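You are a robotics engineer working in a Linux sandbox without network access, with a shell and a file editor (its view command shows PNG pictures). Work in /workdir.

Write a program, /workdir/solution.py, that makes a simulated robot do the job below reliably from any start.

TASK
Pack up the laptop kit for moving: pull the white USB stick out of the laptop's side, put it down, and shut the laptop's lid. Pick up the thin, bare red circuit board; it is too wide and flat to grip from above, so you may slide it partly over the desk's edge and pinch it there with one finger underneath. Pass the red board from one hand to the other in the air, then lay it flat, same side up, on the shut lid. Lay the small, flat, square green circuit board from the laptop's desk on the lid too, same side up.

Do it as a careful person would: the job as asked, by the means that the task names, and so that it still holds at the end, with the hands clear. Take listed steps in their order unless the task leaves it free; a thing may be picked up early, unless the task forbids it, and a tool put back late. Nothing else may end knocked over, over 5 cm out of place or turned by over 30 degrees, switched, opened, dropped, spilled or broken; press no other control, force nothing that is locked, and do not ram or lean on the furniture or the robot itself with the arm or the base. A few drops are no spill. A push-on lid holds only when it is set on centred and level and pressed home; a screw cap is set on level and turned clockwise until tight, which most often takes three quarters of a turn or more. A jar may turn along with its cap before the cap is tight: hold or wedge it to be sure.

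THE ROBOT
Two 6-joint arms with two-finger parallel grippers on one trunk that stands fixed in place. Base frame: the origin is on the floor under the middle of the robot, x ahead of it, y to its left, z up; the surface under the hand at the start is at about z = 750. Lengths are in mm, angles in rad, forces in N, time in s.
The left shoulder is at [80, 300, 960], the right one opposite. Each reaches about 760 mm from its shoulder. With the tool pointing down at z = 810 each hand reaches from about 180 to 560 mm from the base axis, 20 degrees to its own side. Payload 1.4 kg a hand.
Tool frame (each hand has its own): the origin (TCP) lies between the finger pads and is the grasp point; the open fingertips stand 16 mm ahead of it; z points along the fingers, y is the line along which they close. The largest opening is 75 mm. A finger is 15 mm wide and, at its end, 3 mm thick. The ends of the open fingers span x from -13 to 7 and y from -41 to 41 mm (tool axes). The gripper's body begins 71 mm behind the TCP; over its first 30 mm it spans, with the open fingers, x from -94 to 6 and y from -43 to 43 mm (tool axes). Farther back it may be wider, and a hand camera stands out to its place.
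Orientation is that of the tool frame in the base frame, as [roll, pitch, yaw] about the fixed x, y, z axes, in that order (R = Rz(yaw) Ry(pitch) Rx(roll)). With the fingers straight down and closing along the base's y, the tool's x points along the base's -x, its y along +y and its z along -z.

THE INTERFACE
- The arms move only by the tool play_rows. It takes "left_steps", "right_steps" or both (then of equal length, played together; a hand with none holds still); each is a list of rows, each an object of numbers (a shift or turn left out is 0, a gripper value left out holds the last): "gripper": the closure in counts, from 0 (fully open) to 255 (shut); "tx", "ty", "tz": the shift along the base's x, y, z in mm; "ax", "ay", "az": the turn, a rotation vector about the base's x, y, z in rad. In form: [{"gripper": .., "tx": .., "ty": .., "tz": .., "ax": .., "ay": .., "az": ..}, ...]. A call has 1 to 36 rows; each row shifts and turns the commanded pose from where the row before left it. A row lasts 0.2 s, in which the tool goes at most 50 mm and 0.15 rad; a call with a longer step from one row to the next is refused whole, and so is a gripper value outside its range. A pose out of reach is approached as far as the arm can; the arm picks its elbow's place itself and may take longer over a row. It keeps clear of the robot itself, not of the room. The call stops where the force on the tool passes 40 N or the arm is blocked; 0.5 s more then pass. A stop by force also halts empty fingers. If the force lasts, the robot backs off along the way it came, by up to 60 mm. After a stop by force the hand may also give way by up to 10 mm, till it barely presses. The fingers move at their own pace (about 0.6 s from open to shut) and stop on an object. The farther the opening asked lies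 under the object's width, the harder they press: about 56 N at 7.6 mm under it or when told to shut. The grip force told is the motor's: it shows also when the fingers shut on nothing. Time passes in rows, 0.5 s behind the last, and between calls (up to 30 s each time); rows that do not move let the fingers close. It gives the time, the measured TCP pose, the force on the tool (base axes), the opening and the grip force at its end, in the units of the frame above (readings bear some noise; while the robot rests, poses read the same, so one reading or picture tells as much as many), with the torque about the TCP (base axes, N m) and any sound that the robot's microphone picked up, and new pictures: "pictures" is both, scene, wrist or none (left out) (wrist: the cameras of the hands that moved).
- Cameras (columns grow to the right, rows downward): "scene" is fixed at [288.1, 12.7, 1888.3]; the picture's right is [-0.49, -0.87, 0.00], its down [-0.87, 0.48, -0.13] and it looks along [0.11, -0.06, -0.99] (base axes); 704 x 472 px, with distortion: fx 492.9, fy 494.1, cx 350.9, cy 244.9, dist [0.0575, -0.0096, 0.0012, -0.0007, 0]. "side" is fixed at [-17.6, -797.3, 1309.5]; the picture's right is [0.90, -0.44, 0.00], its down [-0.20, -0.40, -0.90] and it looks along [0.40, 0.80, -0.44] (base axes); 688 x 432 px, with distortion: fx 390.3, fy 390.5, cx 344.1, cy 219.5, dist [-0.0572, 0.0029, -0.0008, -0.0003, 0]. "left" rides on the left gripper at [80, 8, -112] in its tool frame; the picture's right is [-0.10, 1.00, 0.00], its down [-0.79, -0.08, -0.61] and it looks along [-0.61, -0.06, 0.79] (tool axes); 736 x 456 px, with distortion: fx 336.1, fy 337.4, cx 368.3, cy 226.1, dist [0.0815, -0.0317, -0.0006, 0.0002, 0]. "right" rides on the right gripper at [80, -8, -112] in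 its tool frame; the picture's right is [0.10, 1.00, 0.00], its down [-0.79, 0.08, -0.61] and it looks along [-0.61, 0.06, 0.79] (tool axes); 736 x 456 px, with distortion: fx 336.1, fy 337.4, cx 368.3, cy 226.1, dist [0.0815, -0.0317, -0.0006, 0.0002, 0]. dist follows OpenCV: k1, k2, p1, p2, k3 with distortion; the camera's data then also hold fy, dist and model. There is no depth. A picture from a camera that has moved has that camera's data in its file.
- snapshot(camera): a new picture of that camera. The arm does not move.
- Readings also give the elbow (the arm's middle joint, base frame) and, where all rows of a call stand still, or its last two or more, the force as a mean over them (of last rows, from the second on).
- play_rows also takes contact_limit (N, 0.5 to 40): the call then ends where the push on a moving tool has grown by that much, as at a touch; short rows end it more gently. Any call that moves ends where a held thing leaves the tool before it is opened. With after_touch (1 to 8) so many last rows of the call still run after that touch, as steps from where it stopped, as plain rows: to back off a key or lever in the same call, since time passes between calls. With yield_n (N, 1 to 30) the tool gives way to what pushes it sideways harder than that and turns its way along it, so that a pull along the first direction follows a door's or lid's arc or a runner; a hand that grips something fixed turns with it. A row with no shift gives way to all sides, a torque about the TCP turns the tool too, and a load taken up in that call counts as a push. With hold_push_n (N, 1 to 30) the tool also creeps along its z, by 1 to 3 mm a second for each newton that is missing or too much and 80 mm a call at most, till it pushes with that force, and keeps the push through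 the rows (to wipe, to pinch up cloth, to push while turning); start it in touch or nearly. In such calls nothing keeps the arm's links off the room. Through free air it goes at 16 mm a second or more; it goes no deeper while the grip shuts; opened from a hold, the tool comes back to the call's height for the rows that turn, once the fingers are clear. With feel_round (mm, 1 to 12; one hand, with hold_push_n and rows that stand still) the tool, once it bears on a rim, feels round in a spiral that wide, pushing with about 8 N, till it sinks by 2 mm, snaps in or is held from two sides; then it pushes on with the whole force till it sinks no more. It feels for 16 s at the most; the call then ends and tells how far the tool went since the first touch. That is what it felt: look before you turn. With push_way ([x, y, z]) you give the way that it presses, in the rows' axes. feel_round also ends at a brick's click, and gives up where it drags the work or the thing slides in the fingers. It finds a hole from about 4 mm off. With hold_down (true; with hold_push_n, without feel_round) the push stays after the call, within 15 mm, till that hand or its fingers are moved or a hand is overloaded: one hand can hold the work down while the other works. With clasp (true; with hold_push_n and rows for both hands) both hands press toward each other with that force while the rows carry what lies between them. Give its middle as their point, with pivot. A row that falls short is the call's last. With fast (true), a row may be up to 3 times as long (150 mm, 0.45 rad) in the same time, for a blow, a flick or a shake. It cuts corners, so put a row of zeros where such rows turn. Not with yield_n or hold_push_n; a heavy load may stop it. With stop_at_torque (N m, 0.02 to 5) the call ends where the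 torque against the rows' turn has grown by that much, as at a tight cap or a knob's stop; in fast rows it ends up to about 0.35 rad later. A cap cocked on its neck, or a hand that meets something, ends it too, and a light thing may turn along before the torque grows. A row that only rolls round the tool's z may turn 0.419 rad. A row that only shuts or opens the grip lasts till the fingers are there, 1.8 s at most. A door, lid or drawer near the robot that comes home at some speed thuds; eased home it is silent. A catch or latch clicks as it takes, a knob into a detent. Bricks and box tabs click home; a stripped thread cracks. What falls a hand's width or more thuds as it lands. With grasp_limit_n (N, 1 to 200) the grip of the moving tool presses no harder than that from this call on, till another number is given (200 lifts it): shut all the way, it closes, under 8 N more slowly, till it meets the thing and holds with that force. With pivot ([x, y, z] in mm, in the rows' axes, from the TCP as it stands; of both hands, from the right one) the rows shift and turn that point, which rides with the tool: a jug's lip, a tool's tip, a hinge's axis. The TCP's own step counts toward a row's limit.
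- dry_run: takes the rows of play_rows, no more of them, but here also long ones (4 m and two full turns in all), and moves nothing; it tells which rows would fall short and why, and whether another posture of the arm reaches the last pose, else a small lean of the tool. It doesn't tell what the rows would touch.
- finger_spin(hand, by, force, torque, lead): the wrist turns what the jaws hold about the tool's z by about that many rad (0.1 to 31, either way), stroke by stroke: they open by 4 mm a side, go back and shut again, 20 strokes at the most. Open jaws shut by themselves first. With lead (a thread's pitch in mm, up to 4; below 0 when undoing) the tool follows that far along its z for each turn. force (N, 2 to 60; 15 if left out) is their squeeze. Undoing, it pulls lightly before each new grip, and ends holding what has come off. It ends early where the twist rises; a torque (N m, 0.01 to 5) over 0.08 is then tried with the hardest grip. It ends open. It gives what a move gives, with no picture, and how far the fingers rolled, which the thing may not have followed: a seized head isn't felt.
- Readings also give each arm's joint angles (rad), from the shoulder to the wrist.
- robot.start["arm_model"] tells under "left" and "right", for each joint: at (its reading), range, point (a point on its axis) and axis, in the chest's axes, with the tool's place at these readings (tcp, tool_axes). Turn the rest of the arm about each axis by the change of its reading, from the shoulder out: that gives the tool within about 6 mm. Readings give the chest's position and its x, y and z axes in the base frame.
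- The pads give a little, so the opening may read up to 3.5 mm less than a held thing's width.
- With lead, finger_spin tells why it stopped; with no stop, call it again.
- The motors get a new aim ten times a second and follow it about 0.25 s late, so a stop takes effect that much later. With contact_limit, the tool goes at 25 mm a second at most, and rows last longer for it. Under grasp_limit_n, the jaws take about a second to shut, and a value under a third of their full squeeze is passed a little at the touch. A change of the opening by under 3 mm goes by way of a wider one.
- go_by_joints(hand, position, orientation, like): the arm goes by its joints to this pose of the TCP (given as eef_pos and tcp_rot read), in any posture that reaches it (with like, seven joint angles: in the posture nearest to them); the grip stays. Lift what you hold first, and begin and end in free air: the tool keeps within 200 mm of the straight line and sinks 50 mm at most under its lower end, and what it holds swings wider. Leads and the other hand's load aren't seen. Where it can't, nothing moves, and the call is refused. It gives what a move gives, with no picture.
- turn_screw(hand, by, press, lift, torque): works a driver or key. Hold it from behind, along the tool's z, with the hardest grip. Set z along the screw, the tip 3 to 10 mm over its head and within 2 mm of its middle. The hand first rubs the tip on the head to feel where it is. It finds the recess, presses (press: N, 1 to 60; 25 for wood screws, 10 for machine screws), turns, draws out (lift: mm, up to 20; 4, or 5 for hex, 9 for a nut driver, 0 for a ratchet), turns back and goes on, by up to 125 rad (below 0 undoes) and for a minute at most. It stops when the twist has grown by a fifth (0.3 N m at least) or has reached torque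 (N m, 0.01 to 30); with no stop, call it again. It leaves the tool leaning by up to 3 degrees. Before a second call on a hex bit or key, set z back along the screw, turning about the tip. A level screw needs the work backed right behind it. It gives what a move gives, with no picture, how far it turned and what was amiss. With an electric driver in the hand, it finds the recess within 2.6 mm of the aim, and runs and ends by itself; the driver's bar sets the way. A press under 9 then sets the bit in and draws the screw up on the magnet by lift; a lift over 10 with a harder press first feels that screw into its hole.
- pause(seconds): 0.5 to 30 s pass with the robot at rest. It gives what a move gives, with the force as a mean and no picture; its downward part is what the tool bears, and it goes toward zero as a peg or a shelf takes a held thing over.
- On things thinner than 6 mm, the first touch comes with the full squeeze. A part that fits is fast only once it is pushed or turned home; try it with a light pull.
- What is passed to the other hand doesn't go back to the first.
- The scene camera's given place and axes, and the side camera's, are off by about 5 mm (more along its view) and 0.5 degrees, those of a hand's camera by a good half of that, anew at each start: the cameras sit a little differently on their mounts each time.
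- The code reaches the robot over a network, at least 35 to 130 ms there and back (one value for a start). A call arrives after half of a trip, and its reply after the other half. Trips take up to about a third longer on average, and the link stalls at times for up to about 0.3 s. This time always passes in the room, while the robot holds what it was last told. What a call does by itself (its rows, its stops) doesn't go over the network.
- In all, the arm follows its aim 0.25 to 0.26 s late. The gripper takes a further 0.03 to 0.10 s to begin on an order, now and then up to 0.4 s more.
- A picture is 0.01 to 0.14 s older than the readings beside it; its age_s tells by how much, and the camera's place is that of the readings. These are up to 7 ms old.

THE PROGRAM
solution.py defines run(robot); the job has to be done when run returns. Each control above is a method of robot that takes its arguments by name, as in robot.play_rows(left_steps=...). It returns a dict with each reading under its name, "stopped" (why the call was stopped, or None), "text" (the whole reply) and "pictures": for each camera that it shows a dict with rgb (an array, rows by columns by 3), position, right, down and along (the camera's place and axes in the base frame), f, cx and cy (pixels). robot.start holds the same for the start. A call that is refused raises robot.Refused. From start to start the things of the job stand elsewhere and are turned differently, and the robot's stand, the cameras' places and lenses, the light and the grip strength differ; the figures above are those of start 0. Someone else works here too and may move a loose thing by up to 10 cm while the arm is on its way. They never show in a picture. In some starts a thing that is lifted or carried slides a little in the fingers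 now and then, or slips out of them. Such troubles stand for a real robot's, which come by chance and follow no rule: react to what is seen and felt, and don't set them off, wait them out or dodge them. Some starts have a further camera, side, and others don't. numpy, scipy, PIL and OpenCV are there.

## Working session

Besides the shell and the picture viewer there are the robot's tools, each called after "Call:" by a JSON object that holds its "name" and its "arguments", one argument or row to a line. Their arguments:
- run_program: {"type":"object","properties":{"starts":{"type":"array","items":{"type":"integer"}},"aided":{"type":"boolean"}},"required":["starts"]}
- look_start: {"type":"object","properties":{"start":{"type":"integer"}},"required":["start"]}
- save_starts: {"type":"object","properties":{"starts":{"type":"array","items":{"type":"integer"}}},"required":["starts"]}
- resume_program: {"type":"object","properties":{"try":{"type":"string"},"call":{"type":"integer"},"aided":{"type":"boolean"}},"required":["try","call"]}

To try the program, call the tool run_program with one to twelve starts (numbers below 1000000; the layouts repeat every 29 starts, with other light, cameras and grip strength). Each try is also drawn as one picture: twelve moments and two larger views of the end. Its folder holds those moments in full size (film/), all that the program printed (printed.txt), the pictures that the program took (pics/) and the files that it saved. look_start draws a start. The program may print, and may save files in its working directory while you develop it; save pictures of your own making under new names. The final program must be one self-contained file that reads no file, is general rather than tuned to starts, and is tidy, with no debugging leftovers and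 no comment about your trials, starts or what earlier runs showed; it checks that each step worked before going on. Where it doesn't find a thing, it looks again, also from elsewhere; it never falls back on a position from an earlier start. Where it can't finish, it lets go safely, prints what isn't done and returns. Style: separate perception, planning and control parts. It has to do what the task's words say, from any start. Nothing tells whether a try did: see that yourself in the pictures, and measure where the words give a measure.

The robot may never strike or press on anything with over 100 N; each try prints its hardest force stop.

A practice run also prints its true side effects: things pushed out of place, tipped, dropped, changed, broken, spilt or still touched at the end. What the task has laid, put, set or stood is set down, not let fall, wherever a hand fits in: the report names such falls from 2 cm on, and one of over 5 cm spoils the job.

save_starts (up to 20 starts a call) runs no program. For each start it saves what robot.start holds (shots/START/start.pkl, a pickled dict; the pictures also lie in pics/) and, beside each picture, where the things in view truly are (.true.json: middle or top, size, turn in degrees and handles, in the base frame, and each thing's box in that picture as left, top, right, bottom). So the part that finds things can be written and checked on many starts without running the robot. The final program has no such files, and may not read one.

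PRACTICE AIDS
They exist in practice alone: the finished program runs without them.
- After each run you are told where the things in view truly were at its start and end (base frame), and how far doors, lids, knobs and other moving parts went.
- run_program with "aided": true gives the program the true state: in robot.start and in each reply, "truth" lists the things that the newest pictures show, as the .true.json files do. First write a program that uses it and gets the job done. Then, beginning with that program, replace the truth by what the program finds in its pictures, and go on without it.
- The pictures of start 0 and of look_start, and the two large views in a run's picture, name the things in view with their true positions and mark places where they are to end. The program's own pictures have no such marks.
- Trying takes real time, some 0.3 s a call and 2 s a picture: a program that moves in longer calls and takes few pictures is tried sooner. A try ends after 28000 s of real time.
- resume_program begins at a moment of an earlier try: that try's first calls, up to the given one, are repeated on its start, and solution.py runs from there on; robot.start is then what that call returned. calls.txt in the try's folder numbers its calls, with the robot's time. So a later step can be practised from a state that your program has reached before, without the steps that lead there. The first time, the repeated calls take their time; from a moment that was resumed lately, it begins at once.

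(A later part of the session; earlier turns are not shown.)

```bash
cd /workdir && ls && wc -l src/*.py && cat build.py && diff -rq src src_v2
```

```text
L.sh
R.py
S.py
build.py
calfit.pkl
cands.pkl
dev_013.py
dev_018.py
dev_head.py
dry.py
errors.pkl
fault_counter
good_v1.py
good_v2.py
kin.py
lib.py
mc.py
mont.py
old_job.py
pics
plot.py
runs
shots
solution.py
src
src_v2
start0
t1.py
t10.py
t11.py
t12.py
t13.py
t14.py
t15.py
t16.py
t17.py
t18.py
t19.py
t2.py
t20.py
t21.py
t22.py
t23.py
t3.py
t30.py
t31.py
t32.py
t33.py
t34.py
t35.py
t36.py
t4.py
t40.py
t41.py
t42.py
t43.py
t44.py
t45.py
t46.py
t47.py
t48.py
t49.py
t5.py
t50.py
t51.py
t52.py
t6.py
t60.py
t61.py
t62.py
t63.py
t64.py
t65.py
t7.py
t8.py
t9.py
tab.py
v
x1.py
x2.py
x3.py
x4.py
x5.py
x6.py
x7.py
x8.py
x9.py
  117 src/a_head.py
  312 src/b_see.py
  161 src/c_arm.py
  204 src/d_plan.py
  368 src/e_grips.py
  182 src/f_control.py
  159 src/g_look.py
  280 src/h_job.py
 1783 total
import glob,sys
s=''.join(open(f).read() for f in sorted(glob.glob('/workdir/src/[a-z]_*.py')))
if len(sys.argv)>1:
    s+='\n\n'+open('/workdir/dev_head.py').read()
    if len(sys.argv)>3: s+='REPLAY=(%r,%d)\n'%('/workdir/runs/'+sys.argv[2]+'/rec.pkl',int(sys.argv[3]))
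    elif sys.argv[1].endswith('.py'): s+=open(sys.argv[1]).read()
open('/workdir/solution.py','w').write(s)
Files src/b_see.py and src_v2/b_see.py differ
Files src/d_plan.py and src_v2/d_plan.py differ
Files src/e_grips.py and src_v2/e_grips.py differ
Files src/f_control.py and src_v2/f_control.py differ
Files src/g_look.py and src_v2/g_look.py differ
Files src/h_job.py and src_v2/h_job.py differ
```

```bash
cd /workdir && cat src/a_head.py src/c_arm.py src/d_plan.py
```

```text
"""Pack up the laptop kit: unplug the stick, shut the lid, lay both boards on it.

Lengths are in mm and angles in rad; poses are 4 x 4 matrices in the base frame.
The parts are: geometry, perception, arm model, planning, control and the job.
"""
import copy
import itertools

import cv2
import numpy as np
from scipy.optimize import least_squares
from scipy.spatial.distance import cdist
from scipy.spatial.transform import Rotation

# The things' own measures. A flat thing's frame lies in the middle of its top
# face, with x along the first of its two lengths. The laptop's frame lies in
# the middle of its keyboard, with x toward the hinge and y toward its left side.
KEYBOARD = (114.0, 341.0)
DECK_HEIGHT, DECK_FRONT, DECK_BACK, LAPTOP_WIDTH = 22.5, -137.0, 120.0, 358.0
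HINGE = (112.6, 0.0, 2.5)
LID_LENGTH, LID_THICKNESS, LID_STOP = 250.0, 8.0, np.radians(109)
STICK, STICK_THICKNESS, PORT_DEPTH = (60.0, 24.0), 9.0, 7.5
BOARD_SIZES = {"red": (100.0, 70.0), "green": (60.0, 44.0)}
BOARD_THICKNESS = 4.6

# The robot's own measures.
NOMINAL_DESK = 750.0
FULL_GAP = 75.0
FINGERTIP = np.array([5.8, 39.0, 15.2])
SIDE_SIGN = {"left": 1, "right": -1}


class Trouble(Exception):
    """A step cannot be done."""


# ======================================================================
# Geometry
# ======================================================================

X, Y, Z = np.eye(3)
DOWN = np.diag([-1.0, 1.0, -1.0])


def unit(vector):
    vector = np.asarray(vector, float)
    return vector / np.linalg.norm(vector, axis=-1, keepdims=True)


def turn(vector):
    """The matrix of a rotation vector."""
    return cv2.Rodrigues(np.asarray(vector, float))[0]


def turn_vector(matrix):
    return Rotation.from_matrix(matrix).as_rotvec()


def pose(position=(0, 0, 0), axes=np.eye(3)):
    result = np.eye(4)
    result[:3, :3], result[:3, 3] = axes, position
    return result


def flat_pose(x, y, z, yaw):
    return pose((x, y, z), turn(yaw * Z))


def yaw_of(frame):
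    return np.arctan2(frame[1, 0], frame[0, 0])


def inverse(frame):
    return pose(-frame[:3, :3].T @ frame[:3, 3], frame[:3, :3].T)


def place(frame, points):
    """Points of a frame, given in its parent."""
    return np.asarray(points, float) @ frame[:3, :3].T + frame[:3, 3]


def shifted(frame, shift):
    return pose(shift) @ frame


def nudged(frame, change):
    """A frame shifted and turned about its own origin by six numbers."""
    return pose(frame[:3, 3] + change[:3], turn(change[3:]) @ frame[:3, :3])


def pivoted(frame, point, vector):
    """A frame turned about one of its own points, by a rotation vector in its own axes."""
    return frame @ pose(point, turn(vector)) @ pose(-np.asarray(point, float))


def difference(start, end):
    """The six numbers that nudge one frame into another."""
    return np.r_[end[:3, 3] - start[:3, 3], turn_vector(end[:3, :3] @ start[:3, :3].T)]


def between(start, end, count):
    """Evenly spaced frames from one to another, both included."""
    change = difference(start, end)
    return [nudged(start, change * part) for part in np.linspace(0, 1, count)]


def wrap(angle, period=2 * np.pi):
    return (angle + period / 2) % period - period / 2


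def corners(size):
    """A rectangle's corners in its own frame, counter-clockwise."""
    return np.array([[1, 1, 0], [-1, 1, 0], [-1, -1, 0], [1, -1, 0]]) * np.r_[size, 0] / 2


def grid_points(xs, ys):
    return np.stack(np.meshgrid(xs, ys, [0.0], indexing="ij"), -1)[:, :, 0]


# ======================================================================
# Arm model and its calibration
# ======================================================================

JOINTS = [0, 1, 3, 4, 5, 6]
LINK_MASSES = np.array([0.0, 1.47, 0.98, 0.47, 0.4, 0.6])
JOINT_GIVE = np.radians([0, 0.05, 0.1, 0.12, 0.05, 0])
JOINT_PLAY = np.radians([0, 0, 0, 0.14, 0.08, 0.1])
JOINT_NOISE = np.radians([0.2, 0.06, 0.06, 0.1, 0.1, 0.1])
# How far the joints' zeros (6), the camera's mount (6), the joints' give (3) and the
# tool's place at the home readings (3) may be off.
ERROR_SPREAD = np.r_[np.radians([0.6, 0.7, 0.7, 4, 2.5, 2.5]), [3.0] * 3, [0.005] * 3,
                     [0.4] * 3, [2.5] * 3]


class ArmModel:
    """An arm's kinematics, with the errors that lie between its readings and its true pose."""

    def __init__(self, start, side):
        model = start["arm_model"][side]
        chest = pose(start["chest position"], np.array(start["chest axes"], float).T)
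        self.home = np.array(model["at"])[JOINTS]
        self.limits = np.array(model["range"])[JOINTS].T
        self.points = place(chest, np.array(model["point"])[JOINTS])
        self.axes = unit(np.array(model["axis"])[JOINTS] @ chest[:3, :3].T)
        left, _, right = np.linalg.svd(np.array(model["tool_axes"]).T)
        self.home_tool = chest @ pose(model["tcp"], left @ right)
        read = pose(start[side + "_eef_pos"],
                    Rotation.from_euler("xyz", start[side + "_tcp_rot"]).as_matrix())
        self.given_mount = inverse(read) @ View.given_frame(start["pictures"][side])
        p = self.points
        self.mass_centres = np.array([p[0], (p[1] + p[2]) / 2, (p[2] + p[3]) / 2, p[4],
                                      p[5] + 30 * Z, p[5] - 50 * Z])
        self.home_torques = self.gravity_torques(self.home)
        self.set_errors(np.zeros(len(ERROR_SPREAD)))

    def set_errors(self, errors):
        self.errors = errors
        at_home = self.read_pose(self.home + self.slip(self.home_torques))
        self.shift = self.home_tool[:3, 3] - at_home[:3, 3] + errors[15:]
        self.mount = nudged(self.given_mount, errors[6:12])

    def links(self, joints):
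        """How each link has moved from its place at the home readings."""
        frame, frames = np.eye(4), []
        for point, axis, angle in zip(self.points, self.axes, joints - self.home):
            rotation = turn(axis * angle)
            frame = frame @ pose(point - rotation @ point, rotation)
            frames.append(frame)
        return np.array(frames)

    def hinges(self, links):
        """A point on each joint's axis, and that axis."""
        return (np.einsum("nij,nj->ni", links[:, :3, :3], self.points) + links[:, :3, 3],
                np.einsum("nij,nj->ni", links[:, :3, :3], self.axes))

    def gravity_torques(self, joints):
        links = self.links(joints)
        points, axes = self.hinges(links)
        centres = np.einsum("nij,nj->ni", links[:, :3, :3], self.mass_centres) + links[:, :3, 3]
        beyond = np.cumsum(LINK_MASSES[::-1])[::-1, None]
        levers = np.cumsum((LINK_MASSES[:, None] * centres)[::-1], 0)[::-1] - beyond * points
        return (np.cross(levers / 1000, -9.81 * Z) * axes).sum(1)

    def slip(self, torques):
        """True joint angles less their readings."""
        give = JOINT_GIVE * (1 + np.r_[0, self.errors[12:15], 0, 0])
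        return self.errors[:6] + give * torques + JOINT_PLAY * np.tanh(torques / 0.05)

    def true_joints(self, readings):
        return readings + self.slip(self.gravity_torques(readings))

    def readings_for(self, joints):
        return joints - self.slip(self.gravity_torques(joints - self.errors[:6]))

    def read_pose(self, readings):
        """The tool's pose as the robot itself reckons it."""
        return self.links(readings)[-1] @ self.home_tool

    def tool(self, joints):
        return shifted(self.read_pose(joints), self.shift)

    def solve(self, target, seed):
        """The joint angles near a seed that bring the tool to a pose, or None."""
        joints, weights = np.array(seed, float), np.array([1, 1, 1, 200, 200, 200.0])
        target = shifted(target, -self.shift)
        for _ in range(40):
            links = self.links(joints)
            tool = links[-1] @ self.home_tool
            miss = difference(tool, target) * weights
            if np.linalg.norm(miss) < 0.05:
                return joints
            points, axes = self.hinges(links)
            slopes = np.c_[np.cross(axes, tool[:3, 3] - points), axes].T * weights[:, None]
            step = np.linalg.solve(slopes.T @ slopes + 20 * np.eye(6), slopes.T @ miss)
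            joints = np.clip(joints + step * min(1, 0.5 / (abs(step).max() + 1e-9)),
                             *(self.limits + self.errors[:6]))
        return None


class Calibration:
    """Fits both arms' errors and the keyboard's place to what the hand cameras saw."""

    def __init__(self, models, keyboard):
        self.models, self.first_keyboard, self.keyboard = models, keyboard, keyboard
        self.sightings, self.fingertips = [], []
        self.values = np.zeros(len(models) * len(ERROR_SPREAD) + 4)

    def add_keyboard(self, side, readings, rays):
        """Keep a sighting, weighted for the noise of the pixels and the play of the joints."""
        model = self.models[side]
        joints = model.true_joints(readings)
        misses = self.keyboard_misses(model, joints, rays)
        shakes = [self.keyboard_misses(model, joints + shake, rays) - misses for shake in np.diag(JOINT_NOISE)]
        sides = np.repeat(np.arange(4), [len(side) for side in rays])
        spread = (0.0015 ** 2 * np.eye(len(misses)) + 0.001 ** 2 * (sides[:, None] == sides)
                  + np.transpose(shakes) @ shakes)
        self.sightings.append((model, readings, model.gravity_torques(readings), rays,
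                               np.linalg.inv(np.linalg.cholesky(spread))))

    def count(self, side):
        return sum(model is self.models[side] for model, *_ in self.sightings)

    def add_fingertip(self, side, point, ray):
        self.fingertips.append((self.models[side], point, ray))

    def keyboard_misses(self, model, joints, rays):
        camera = model.tool(joints) @ model.mount
        return np.concatenate(outline_misses(inverse(camera) @ self.keyboard, KEYBOARD, rays))

    def sighting_misses(self, model, readings, torques, rays, weights):
        return weights @ self.keyboard_misses(model, readings + model.slip(torques), rays)

    def apply(self, values):
        for model, errors in zip(self.models.values(), values[:-4].reshape(len(self.models), -1)):
            model.set_errors(errors * ERROR_SPREAD)
        self.keyboard = nudged(self.first_keyboard, np.r_[values[-4:-1] * [12, 12, 4], 0, 0, values[-1] * 0.015])

    def misses(self, values):
        self.apply(values)
        parts = [values]
        parts += [self.sighting_misses(*sighting) for sighting in self.sightings]
        for model, point, ray in self.fingertips:
            parts.append((unit(place(inverse(model.mount), point)) - ray) / 0.0015)
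        return np.concatenate(parts)

    def fit(self):
        self.values = least_squares(self.misses, self.values, loss="soft_l1", f_scale=3.0, max_nfev=12).x
        self.apply(self.values)

    def strays(self):
        """For each sighting, its misses as a multiple of those to be expected."""
        return np.array([np.sqrt(np.mean(self.sighting_misses(*sighting) ** 2)) for sighting in self.sightings])

    def fit_without_strays(self):
        self.fit()
        while len(self.sightings) > 1 and self.strays().max() > 1.2:
            del self.sightings[self.strays().argmax()]
            self.fit()


# ======================================================================
# Planning: clearances and routes
# ======================================================================

STRAIGHTEST_ELBOW = 0.7


class Box:
    def __init__(self, low, high, frame=np.eye(4)):
        low, high = np.array(low, float), np.array(high, float)
        self.to_box, self.half = inverse(frame @ pose((low + high) / 2)), (high - low) / 2

    def distance(self, points):
        out = abs(place(self.to_box, points)) - self.half
        return np.linalg.norm(np.maximum(out, 0), axis=-1) + np.minimum(out.max(-1), 0)


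CROSSBAR = Box((-110, -436, 785), (166, 436, 861))
POST = Box((-110, -50, 850), (-10, 50, 1900))


def ball_row(start, end, radius, spacing=20):
    """Balls (x, y, z, radius) along a line."""
    start, end = np.array(start, float), np.array(end, float)
    points = np.linspace(start, end, int(np.linalg.norm(end - start) / spacing) + 2)
    return np.c_[points, np.full(len(points), radius)]


def finger_balls(gap):
    """Both wedge-shaped fingers, in the tool's frame."""
    rows = []
    for sign in (-1, 1):
        for z, reach, thick in ((13, -8, 3), (2, -18, 7), (-12, -33, 11), (-26, -50, 15),
                                (-40, -68, 19), (-54, -88, 24), (-64, -90, 24)):
            for y in (gap / 2 + 1.5, gap / 2 + thick - 1.5):
                rows.append(ball_row((5.5, sign * y, z), (reach, sign * y, z), 1.5))
    return np.vstack(rows)


def palm_balls(side):
    """The gripper's body and its camera, in the tool's frame."""
    camera = np.array([85, 8 * SIDE_SIGN[side], -118])
    return np.vstack([ball_row((-8, y, -85), (-80, y, -85), 15) for y in (-29, 0, 29)]
                     + [ball_row((-44, 0, -110), (-44, 0, -175), 32), ball_row((0, 0, -115), camera, 13),
                        ball_row(camera - 7 * Y, camera + 7 * Y, 17)])


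def board_balls(colour, frame):
    """A board's rim."""
    points = place(frame, corners(BOARD_SIZES[colour]) - BOARD_THICKNESS / 2 * Z)
    return np.vstack([ball_row(a, b, BOARD_THICKNESS / 2) for a, b in zip(points, np.roll(points, 1, 0))])


def board_box(colour, frame):
    half = corners(BOARD_SIZES[colour])[0]
    return Box(-half - BOARD_THICKNESS * Z, half + BOARD_THICKNESS * Z, frame)


def moved_balls(frame, balls):
    return np.c_[place(frame, balls[:, :3]), balls[:, 3]]


class Body:
    """An arm with its hand and what that holds, as balls."""

    def __init__(self, model, side):
        self.model, self.palm, p = model, palm_balls(side), model.points
        self.link_balls = {1: ball_row((p[1] + p[2]) / 2, p[2], 42, 40),
                           2: ball_row(p[2] + (30, 0, 52), p[3], 36, 40),
                           3: np.vstack([ball_row(p[3], p[4], 34), ball_row(p[4], p[4] + 45 * X, 30)])}
        self.load = np.zeros((0, 4))
        self.set_gap(FULL_GAP)

    def set_gap(self, gap):
        self.fingers = finger_balls(gap)

    def opened(self, gap):
        """The same arm with another opening of its fingers."""
        body = copy.copy(self)
        body.set_gap(gap)
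        return body

    def hand(self):
        """The hand and its load, in the tool's frame."""
        return np.vstack([self.palm, self.fingers, self.load])

    def balls(self, joints):
        links = self.model.links(joints)
        parts = [moved_balls(links[k], balls) for k, balls in self.link_balls.items()]
        parts.append(moved_balls(links[-1] @ self.model.home_tool, self.hand()))
        return np.vstack(parts) + np.r_[self.model.shift, 0]

    def room(self, joints, boxes, others=None):
        """The arm's clearance. The robot also shuns its own frame by its readings, errors and all."""
        as_read = moved_balls(self.model.read_pose(joints - self.model.errors[:6]), self.hand())
        return min(clearance(self.balls(joints), boxes, others), 4 * (clearance(as_read, [CROSSBAR]) - 3))


def clearance(balls, boxes, others=None):
    """The least distance from some balls to boxes and to other balls."""
    least = min([(box.distance(balls[:, :3]) - balls[:, 3]).min() for box in boxes], default=np.inf)
    if others is not None:
        least = min(least, (cdist(balls[:, :3], others[:, :3]) - balls[:, 3:] - others[:, 3]).min())
    return least


def joint_room(model, joints):
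    """How far a posture is from the joints' ends and from a stretched elbow."""
    both = np.array([joints, joints - model.errors[:6]])
    return min((both - model.limits[0]).min(), (model.limits[1] - both).min(),
               0.4 * (joints[2] - STRAIGHTEST_ELBOW))


def posture_for(model, target):
    """The joint angles for a pose of the tool, or None."""
    toward = target[:3, 3] - 170 * target[:3, 2] - 44 * target[:3, 0] - model.points[0]
    seed = np.r_[np.arctan2(toward[1], toward[0]) * model.axes[0, 2], model.home[1:]]
    seed[5] += difference(model.tool(seed), target)[3:] @ model.hinges(model.links(seed))[1][5]
    return model.solve(target, np.clip(seed, *model.limits))


def comfort(body, tools, boxes, others=None, enough=25.0, least=-np.inf):
    """The least room that an arm has along some poses, with its joints' room counted as mm too.

    The reckoning stops as soon as the room is known to be no more than least.
    """
    model, room, joints = body.model, enough, None
    for tool in tools:
        if room <= least:
            break
        joints = posture_for(model, tool) if joints is None else model.solve(tool, joints)
        if joints is None:
            return -np.inf
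        room = min(room, 10 + 150 * joint_room(model, joints), body.room(joints, boxes, others))
    return room


def best_of(options, score, what):
    """The option with the highest score, the earliest of equals; that score must be above zero."""
    scores = [score(option) for option in options]
    if not scores or max(scores) <= 0:
        raise Trouble(f"there is no room to {what}")
    return options[int(np.argmax(scores))]


def joint_line(start, end, step=0.05):
    return np.linspace(start, end, int(abs(end - start).max() / step) + 2)[1:]


def straight_line(model, joints, targets, step=8.0):
    """Postures that take the tool through poses along straight lines, or None."""
    path, here = [], model.tool(joints)
    for target in targets:
        change = difference(here, target)
        count = int(max(np.linalg.norm(change[:3]), 150 * np.linalg.norm(change[3:])) / step) + 1
        for k in range(1, count + 1):
            joints = model.solve(nudged(here, change * k / count), joints)
            if joints is None:
                return None
            path.append(joints)
        here = target
    return path


def find_route(body, start, goal, boxes, others, margin=25.0):
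    """Postures from one to another that keep clear of everything, or None."""
    model = body.model

    def room(joints):
        return body.room(joints, boxes, others)

    ends = [(joints, model.tool(joints)[:3, 3], min(room(joints), margin) - 2) for joints in (start, goal)]

    def free(path):
        for joints in path[::-1]:
            here = model.tool(joints)[:3, 3]
            if room(joints) < min([margin] + [least + 0.12 * np.linalg.norm(here - there)
                                              for _, there, least in ends]):
                return False
        return True

    def raised(joints):
        for shift in (0 * Z, 50 * Z, 110 * Z, 130 * Z - 50 * X, 190 * Z):
            path = straight_line(model, joints, [shifted(model.tool(joints), shift)], 15.0)
            if path is not None and free(path):
                yield path

    ups, downs = list(raised(start)), list(raised(goal))
    pairs = sorted(itertools.product(ups, downs), key=lambda pair: len(pair[0]) + len(pair[1]))
    for up, down in pairs:
        across = list(joint_line(up[-1], down[-1]))
        if free(across):
            return up + across + down[::-1] + [goal]
    random = np.random.default_rng(0)
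    for attempt in range(150 if pairs else 0):
        up, down = pairs[attempt % len(pairs)]
        via = (up[-1] + down[-1]) / 2 + [0, -0.3, 0, 0, 0, 0] + random.normal(0, 0.15 + 0.003 * attempt, 6)
        if joint_room(model, via) > 0.05 and room(via) > margin:
            across = list(joint_line(up[-1], via)) + list(joint_line(via, down[-1]))
            if free(across):
                return up + across + down[::-1] + [goal]
    return None
```

```bash
cd /workdir && cat src/e_grips.py
```

```text
# ======================================================================
# Planning: the desk, and where the hands go on it
# ======================================================================

OVERHANG = 36.0
PINCH_GAP = 40.0
HANDOVER_DEPTH = 9.0
# The taking hand's leans, for each way round that it may hold the board.
HANDOVER_LEANS = {0: (0.25, 0.0), 2: (0.0, -0.2)}
# The giving hand's heading, dip and roll.
HANDOVER_ATTITUDES = np.radians([(105, 25, -12), (110, 33, -12), (100, 25, -24), (100, 33, -24),
                                 (110, 42, -20), (88, 33, -34)])
CARRY_ROOM = 14.0
AWAY = np.array([1.0, -0.3, 0.0])


class Desk:
    """What is known of the desk and the things on it."""

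    def __init__(self, keyboard):
        self.keyboard = keyboard
        self.lid_angles = [LID_STOP]
        self.edge = None
        self.boards = {}
        self.clutter = []
        self.bare_points, self.bare_room = np.zeros((0, 3)), np.zeros(0)

    def height(self):
        return self.keyboard[2, 3] - DECK_HEIGHT

    def at_port(self, out):
        """The frame of a stick's body in the middle of the laptop's left side, drawn out this far."""
        return self.keyboard @ flat_pose((DECK_FRONT + DECK_BACK) / 2, LAPTOP_WIDTH / 2 + 5 + STICK[0] / 2 + out,
                                         -PORT_DEPTH, np.pi / 2)

    def drawn_out(self, stick):
        return place(inverse(self.at_port(0)), stick[:3, 3])[0]

    def lid_frame(self, angle):
        return self.keyboard @ pose(HINGE, turn(angle * Y))

    def lid_box(self, angle):
        return Box((-LID_LENGTH, -LAPTOP_WIDTH / 2, 0), (5, LAPTOP_WIDTH / 2, LID_THICKNESS),
                   self.lid_frame(angle))

    def on_lid(self, x=0.0, y=0.0):
        """The frame of a board that lies on the shut lid, this far from its middle."""
        return self.lid_frame(0) @ pose((x - LID_LENGTH / 2, y, LID_THICKNESS + BOARD_THICKNESS))

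    def on_desk(self, x, y):
        return flat_pose(x, y, self.height() + BOARD_THICKNESS, 0)

    def inside_lid(self, points):
        """How far points are from the shut lid's rim, seen from above; below 0 outside."""
        local = place(inverse(self.on_lid()), points)[..., :2]
        return ((LID_LENGTH / 2, LAPTOP_WIDTH / 2) - abs(local)).min(-1)

    def inside_edge(self, points):
        return place(inverse(self.edge), points)[..., 0]

    def support_under(self, points):
        return np.where(self.inside_lid(points) > 0, self.on_lid()[2, 3] - BOARD_THICKNESS, self.height())

    def is_laid(self, colour):
        """Whether a board lies on the lid with all its corners."""
        return self.inside_lid(place(self.boards[colour], corners(BOARD_SIZES[colour]))).min() > 5

    def is_hemmed_in(self, colour):
        """Whether a board beside the laptop may be touching or leaning on something."""
        board = self.boards[colour]
        return self.inside_lid(board[:3, 3]) < 0 and clearance(board_balls(colour, board), self.around(colour, board)) < 15

    def overhanging(self, y):
        """The frame of the red board when it sticks out over the desk's edge."""
        along = (y - self.edge[1, 3]) / self.edge[1, 1]
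        return self.edge @ pose((BOARD_SIZES["red"][0] / 2 - OVERHANG, along, BOARD_THICKNESS))

    def top(self):
        edge = flat_pose(190, 0, self.height(), 0) if self.edge is None else self.edge
        return Box((0, -1500, -100), (1500, 1500, 0), edge)

    def laptop(self):
        base = Box((DECK_FRONT, -LAPTOP_WIDTH / 2, -DECK_HEIGHT), (DECK_BACK, LAPTOP_WIDTH / 2, 0), self.keyboard)
        return [base] + [self.lid_box(angle) for angle in self.lid_angles]

    def board_boxes(self, but=None):
        return [board_box(colour, frame) for colour, frame in self.boards.items() if colour != but]

    def tall_things(self):
        return [CROSSBAR, POST] + self.clutter

    def around(self, colour, board):
        """What a hand must keep clear of while it holds a board that lies in this frame."""
        beside = self.inside_lid(board[:3, 3]) < 0
        return self.tall_things() + self.board_boxes(colour) + (self.laptop() if beside else [])

    def below(self, colour):
        """What a board must be carried over."""
        return [self.top()] + self.laptop() + self.clutter + self.board_boxes(colour)

    def everything(self):
        return [CROSSBAR, POST] + self.below(None)

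    def map_things(self, points, bare, covered):
        """Keep the bare places of a grid, and take wide unknown things to be as high as a mouse."""
        step = points[1, 0, 0] - points[0, 0, 0]
        on_desk = self.inside_edge(points) > 0
        known = np.min([box.distance(points) - 45 for box in self.laptop()]
                       + [box.distance(points) - 12 for box in self.board_boxes()], 0) < 0
        room = step * cv2.distanceTransform(np.pad(bare & on_desk, 1).astype(np.uint8), cv2.DIST_L2, 5)[1:-1, 1:-1]
        self.bare_points, self.bare_room = points[room > 0], room[room > 0]
        wide = cv2.morphologyEx((covered & on_desk & ~known).astype(np.uint8), cv2.MORPH_OPEN,
                                np.ones((int(20 / step),) * 2))
        count, labels = cv2.connectedComponents(wide)
        self.clutter = [Box(points[labels == k].min(0), points[labels == k].max(0) + 42 * Z)
                        for k in range(1, count)]


def stick_grip(stick):
    """The tool over the stick's outer end, with its camera toward the laptop."""
    return stick @ pose((13, 0, FINGERTIP[2] - STICK_THICKNESS - 2.5), DOWN)


def lid_hook(desk, angle, radius):
    """The left tool's pose whose shut fingers reach round the lid's side and lie against its back."""
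    lid, box, fingers = desk.lid_frame(angle), desk.lid_box(angle), finger_balls(0)
    dip = np.interp(angle, np.radians([30, 100]), np.radians([75, 5]))
    axes = desk.keyboard[:3, :3] @ turn(np.radians(41) * Z) @ turn((dip - np.pi / 2) * X) @ DOWN
    tool = pose(place(lid, (-radius, LAPTOP_WIDTH / 2 - 32, 90)), axes)
    for _ in range(20):
        tool = shifted(tool, -clearance(moved_balls(tool, fingers), [box]) * lid[:3, 2])
    return tool


def plan_lid(body, desk):
    """The poses that bring the fingers from beside the open lid to behind it, and those that shut it."""
    def poses(radius):
        arc = [lid_hook(desk, angle, radius) for angle in np.linspace(LID_STOP, 0, 23)]
        behind = shifted(arc[0], 12 * desk.lid_frame(LID_STOP)[:3, 2])
        return [behind @ pose(-95 * Z), behind] + arc

    best = best_of([poses(radius) for radius in (185, 170, 155)],
                   lambda path: comfort(body, path, desk.tall_things(), enough=12), "shut the lid")
    return best[:2], best[2:]


def aligned(board, like):
    """A board's frame, or the same turned by half a turn, whichever is nearer to another frame."""
    return board if board[:3, 0] @ like[:3, 0] > 0 else board @ flat_pose(0, 0, 0, np.pi)


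class EdgeGrip:
    """A way to hold a board from above, with a finger at each of two opposite edges."""

    def __init__(self, colour, quarters=0, lean=0.0, along=0.0, depth=BOARD_THICKNESS + 0.5, push=AWAY):
        """The tips reach this deep below the top face, this far along the edges from their middle."""
        self.push = push
        self.width, self.depth, self.quarters = BOARD_SIZES[colour][1 - quarters % 2], depth, quarters
        self.opening = min(self.width + 20, FULL_GAP)
        upright = flat_pose(along, 0, FINGERTIP[2] - depth + 7 * abs(np.sin(lean)), quarters * np.pi / 2) @ pose(axes=DOWN)
        self.on_board = pivoted(upright, FINGERTIP[2] * Z, lean * Y)

    def tool(self, board):
        return board @ self.on_board

    def approach(self, board):
        """The poses that bring the open fingers round the board.

        Where it is nearly as wide as their opening, the hand leans: one finger comes down well
        beside the board and slides up against it, and as the hand then straightens, the other
        finger has all the spare room to itself. The first finger is the one that faces along push.
        """
        grip, spare, up = self.tool(board), (self.opening - self.width) / 2, (self.depth + 9) * board[:3, 2]
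        if spare > 6:
            return [shifted(grip, up), grip]
        side = -1 if grip[:3, 1] @ self.push > 0 else 1
        tip, lean = (0, side * self.opening / 2, FINGERTIP[2]), side * (self.depth + 7) / self.opening * X

        def at(outside, lean):
            return pivoted(grip @ pose(side * (outside - spare) * Y), tip, lean)

        return [shifted(at(8, lean), up), shifted(at(8, lean), Z), shifted(at(-4, lean), Z), at(-5, 0 * lean)]


def plan_pick(body, desk, colour):
    """The edge grip with most room for a board where it lies."""
    board, sizes = desk.boards[colour], BOARD_SIZES[colour]

    def score(grip):
        poses = grip.approach(board) + [shifted(grip.tool(board), 38 * Z)]
        return comfort(body.opened(grip.opening), poses, desk.around(colour, board), enough=15)

    options = [EdgeGrip(colour, quarters, lean) for lean in (0.0, 0.2, -0.2, 0.4) for quarters in (0, 2, 1, 3)
               if sizes[1 - quarters % 2] < FULL_GAP]
    return best_of(options, score, f"take the {colour} board")


def plan_lay(body, desk, colour, in_hand, start, places):
    """The frame, at one of these places, in which the hand can best lay the board that it holds."""
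    def score(board):
        tool = board @ inverse(in_hand)
        room = min(comfort(body, [tool, tool @ pose(-40 * Z)], desk.around(colour, board), enough=20),
                   clearance(board_balls(colour, board), desk.board_boxes(colour)))
        if room > 0:
            room = min(room, 5 + comfort(body, between(start, tool, 5), [CROSSBAR, POST]))
        return room - abs(wrap(yaw_of(tool) - np.pi))

    options = [spot @ flat_pose(0, 0, 0, yaw) for spot in places for yaw in np.arange(8) * np.pi / 4]
    return best_of(options, score, f"lay the {colour} board")


def raised_clear(hand, tool, boxes):
    """A pose raised until the hand's balls pass over the boxes."""
    while clearance(moved_balls(tool, hand), boxes) < CARRY_ROOM:
        tool = shifted(tool, 2 * Z)
    return tool


def low_line(hand, start, end, boxes):
    """Poses that carry a hand's balls from one pose to another, no higher than the boxes need."""
    length = np.linalg.norm(difference(start, end)[:2])
    tools = between(start, end, int(length / 12) + 4)
    parts = np.linspace(0, 1, len(tools))
    lowest = min(start[2, 3], end[2, 3])
    heights = [raised_clear(hand, shifted(tool, (lowest - tool[2, 3]) * Z), boxes)[2, 3] for tool in tools]
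    heights = (np.array(heights) - 0.7 * length * abs(parts - parts[:, None])).max(1)
    return [shifted(tool, (height - tool[2, 3]) * Z) for tool, height in zip(tools, heights)] + [end]


def slide_line(start, end):
    """A board's frames on its way over the desk; it turns in the middle part of the way."""
    change = difference(start, end)
    return [nudged(start, change * np.repeat([part, ramp(part, 0.1, 0.9)], 3)) for part in np.linspace(0, 1, 11)]


def level_tool(position, heading, dip):
    """The right tool pointing along a heading and a little downward, one finger above the other."""
    return pose(position, turn((heading - np.pi / 2) * Z) @ turn(-(dip + np.pi / 2) * X))


class Pinch:
    """The poses for pinching the overhanging board from its right side."""

    def __init__(self, desk, board, heading, dip):
        self.board, self.dip = aligned(board, desk.edge), dip
        rim = place(inverse(desk.edge) @ self.board, (-30, -BOARD_SIZES["red"][1] / 2, -BOARD_THICKNESS / 2))
        point = place(desk.edge, (-20, rim[1] + 10, rim[2]))
        self.before = level_tool(point - 30 * desk.edge[:3, 1], heading, dip + 0.26)
        self.around = level_tool(point, heading, dip)
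        self.lifted = shifted(self.around, 32 * Z)
        self.over_desk = shifted(self.around, 48 * Z + 70 * desk.edge[:3, 0])
        self.in_hand = inverse(level_tool(point, heading, 0)) @ self.board

    def room(self, body, desk):
        poses = [self.before, self.around, self.lifted, self.over_desk]
        body = body.opened(PINCH_GAP)
        return min(comfort(body, poses, desk.tall_things()), 15 + comfort(body, poses[:2], [desk.top()]))


def plan_pinch(body, desk, boards):
    """The flattest pinch with enough room, for any of these places of the board."""
    options = [Pinch(desk, board, heading, dip) for board in boards
               for dip in np.radians([16, 20, 24, 28, 33]) for heading in np.radians([90, 82, 74])]
    return best_of(options, lambda pinch: pinch.room(body, desk) - 12 * pinch.dip, "pinch the red board")


class Slide:
    """A way to bring the red board from where it lies to its place over the desk's edge."""

    def __init__(self, grip, start, goal):
        self.grip = grip
        self.boards = slide_line(start, goal)
        self.turning = abs(difference(start, goal)[5])
        self.tools = [self.grip.tool(board) for board in self.boards]

    def swept(self):
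        """The balls of the board and the fingers' ends along the way."""
        tips = finger_balls(FULL_GAP + 12)
        tips = tips[tips[:, 2] > -15]
        return np.vstack([board_balls("red", board) for board in self.boards]
                         + [moved_balls(tool, tips) for tool in self.tools])


def plan_slide(body, desk, goal):
    """Which way round to take the red board so that the hand can bring it to its goal."""
    board = desk.boards["red"]

    def score(slide):
        poses = slide.grip.approach(slide.boards[0]) + slide.tools
        room = comfort(body.opened(FULL_GAP), poses, desk.tall_things(), enough=18)
        return room * (1 - 0.05 * slide.turning)

    options = [Slide(EdgeGrip("red", lean=lean, push=push), board @ flat_pose(0, 0, 0, yaw), goal)
               for lean in (0.2, 0.0) for push in (AWAY, -AWAY) for yaw in (0, np.pi)]
    return best_of(options, score, "slide the red board")


def free_spot(desk, keep_off):
    """A bare place for the green board, near to where it lies and away from some balls."""
    points = desk.bare_points
    if len(points):
        room = np.minimum(desk.bare_room, cdist(points[:, :2], keep_off[:, :2]).min(1) - 15)
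        stretch = np.linalg.norm(points[:, :2] - (60, -300), axis=1)
        score = (np.minimum(room, 52) - 0.04 * np.linalg.norm(points - desk.boards["green"][:3, 3], axis=1)
                 - np.maximum(abs(stretch - 350) - 90, 0))
        if room[score.argmax()] > 38:
            return desk.on_desk(*points[score.argmax(), :2])
    raise Trouble("there is no bare place on the desk")


def plan_pull(body, desk, colour):
    """The poses between which the shut fingertips draw a board from where it lies to a bare place."""
    start, size = desk.boards[colour][:3, 3], BOARD_SIZES[colour]
    spots = desk.bare_points[desk.bare_room > np.hypot(*size) / 2 - 5]
    options = []
    for spot in spots[np.argsort(np.linalg.norm(spots - start, axis=1))][:480:24]:
        way = (spot - start) * [1, 1, 0]
        for yaw in (0, 0.8, -0.8, 1.6, -1.6):
            end = desk.on_desk(*spot[:2]) @ flat_pose(0, 0, FINGERTIP[2], yaw) @ pose(axes=DOWN)
            end = shifted(end, size[1] / 4 * unit(way))
            options.append((shifted(end, -way), end))

    def score(line):
        room = comfort(body.opened(0), between(*line, 6), desk.tall_things() + desk.laptop(), enough=15)
        return room / (np.linalg.norm(difference(*line)) + 100)

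    return best_of(options, score, f"pull the {colour} board clear")


def plan_taking(taker, desk, board, giver_balls, giver_tool, ways_round=(0, 2)):
    """The taking hand's best grip on the red board, beside the giving fingers, and its room."""
    along = np.clip(place(inverse(board), giver_tool[:3, 3])[0] + 38, -20, 30)
    taker, best = taker.opened(FULL_GAP), (None, 0.0)
    for quarters, lean in [(quarters, lean) for quarters in ways_round for lean in HANDOVER_LEANS[quarters]]:
        grip = EdgeGrip("red", quarters, lean, along, HANDOVER_DEPTH)
        poses = [grip.tool(board) @ pose(-50 * Z)] + grip.approach(board)[1::2]
        room = comfort(taker, poses, [CROSSBAR, POST] + desk.below("red"), giver_balls, enough=18, least=best[1])
        if room > best[1]:
            best = (grip, room)
    return best


def plan_handover(giver, taker, desk, start, in_hand, tried):
    """The giving tool's pose, low over the desk, in which the other hand can take the board.

    The board slopes toward the other arm, which could not reach so far with its hand upright.
    """
    giver = giver.opened(30)
    options = []
    for inside, y, (heading, dip, roll) in itertools.product((70, 95, 125), (-275, -245, -215), HANDOVER_ATTITUDES):
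        tool = level_tool((0, 0, 0), heading, dip) @ flat_pose(0, 0, 0, roll)
        middle = place(desk.edge, (inside, y - desk.edge[1, 3], 30))
        tool = raised_clear(giver.hand(), shifted(tool, middle - (tool @ in_hand)[:3, 3]), desk.below("red"))
        if all(np.linalg.norm(difference(tool, earlier)[:2]) > 15 for earlier in tried):
            options.append(tool)

    def score(tool):
        board = tool @ in_hand
        room = min(comfort(giver, [tool, tool @ pose(-50 * Z)], [CROSSBAR, POST], enough=30) - 12,
                   1.5 * comfort(giver, between(start, tool, 9)[1:], [CROSSBAR, POST]))
        if room > 0:
            balls = giver.balls(posture_for(giver.model, tool))
            room = min(room, plan_taking(taker, desk, board, balls, tool)[1])
        return room * board[2, 2] / (board[2, 3] - desk.height() + 40)

    return best_of(options, score, "pass the board")
```

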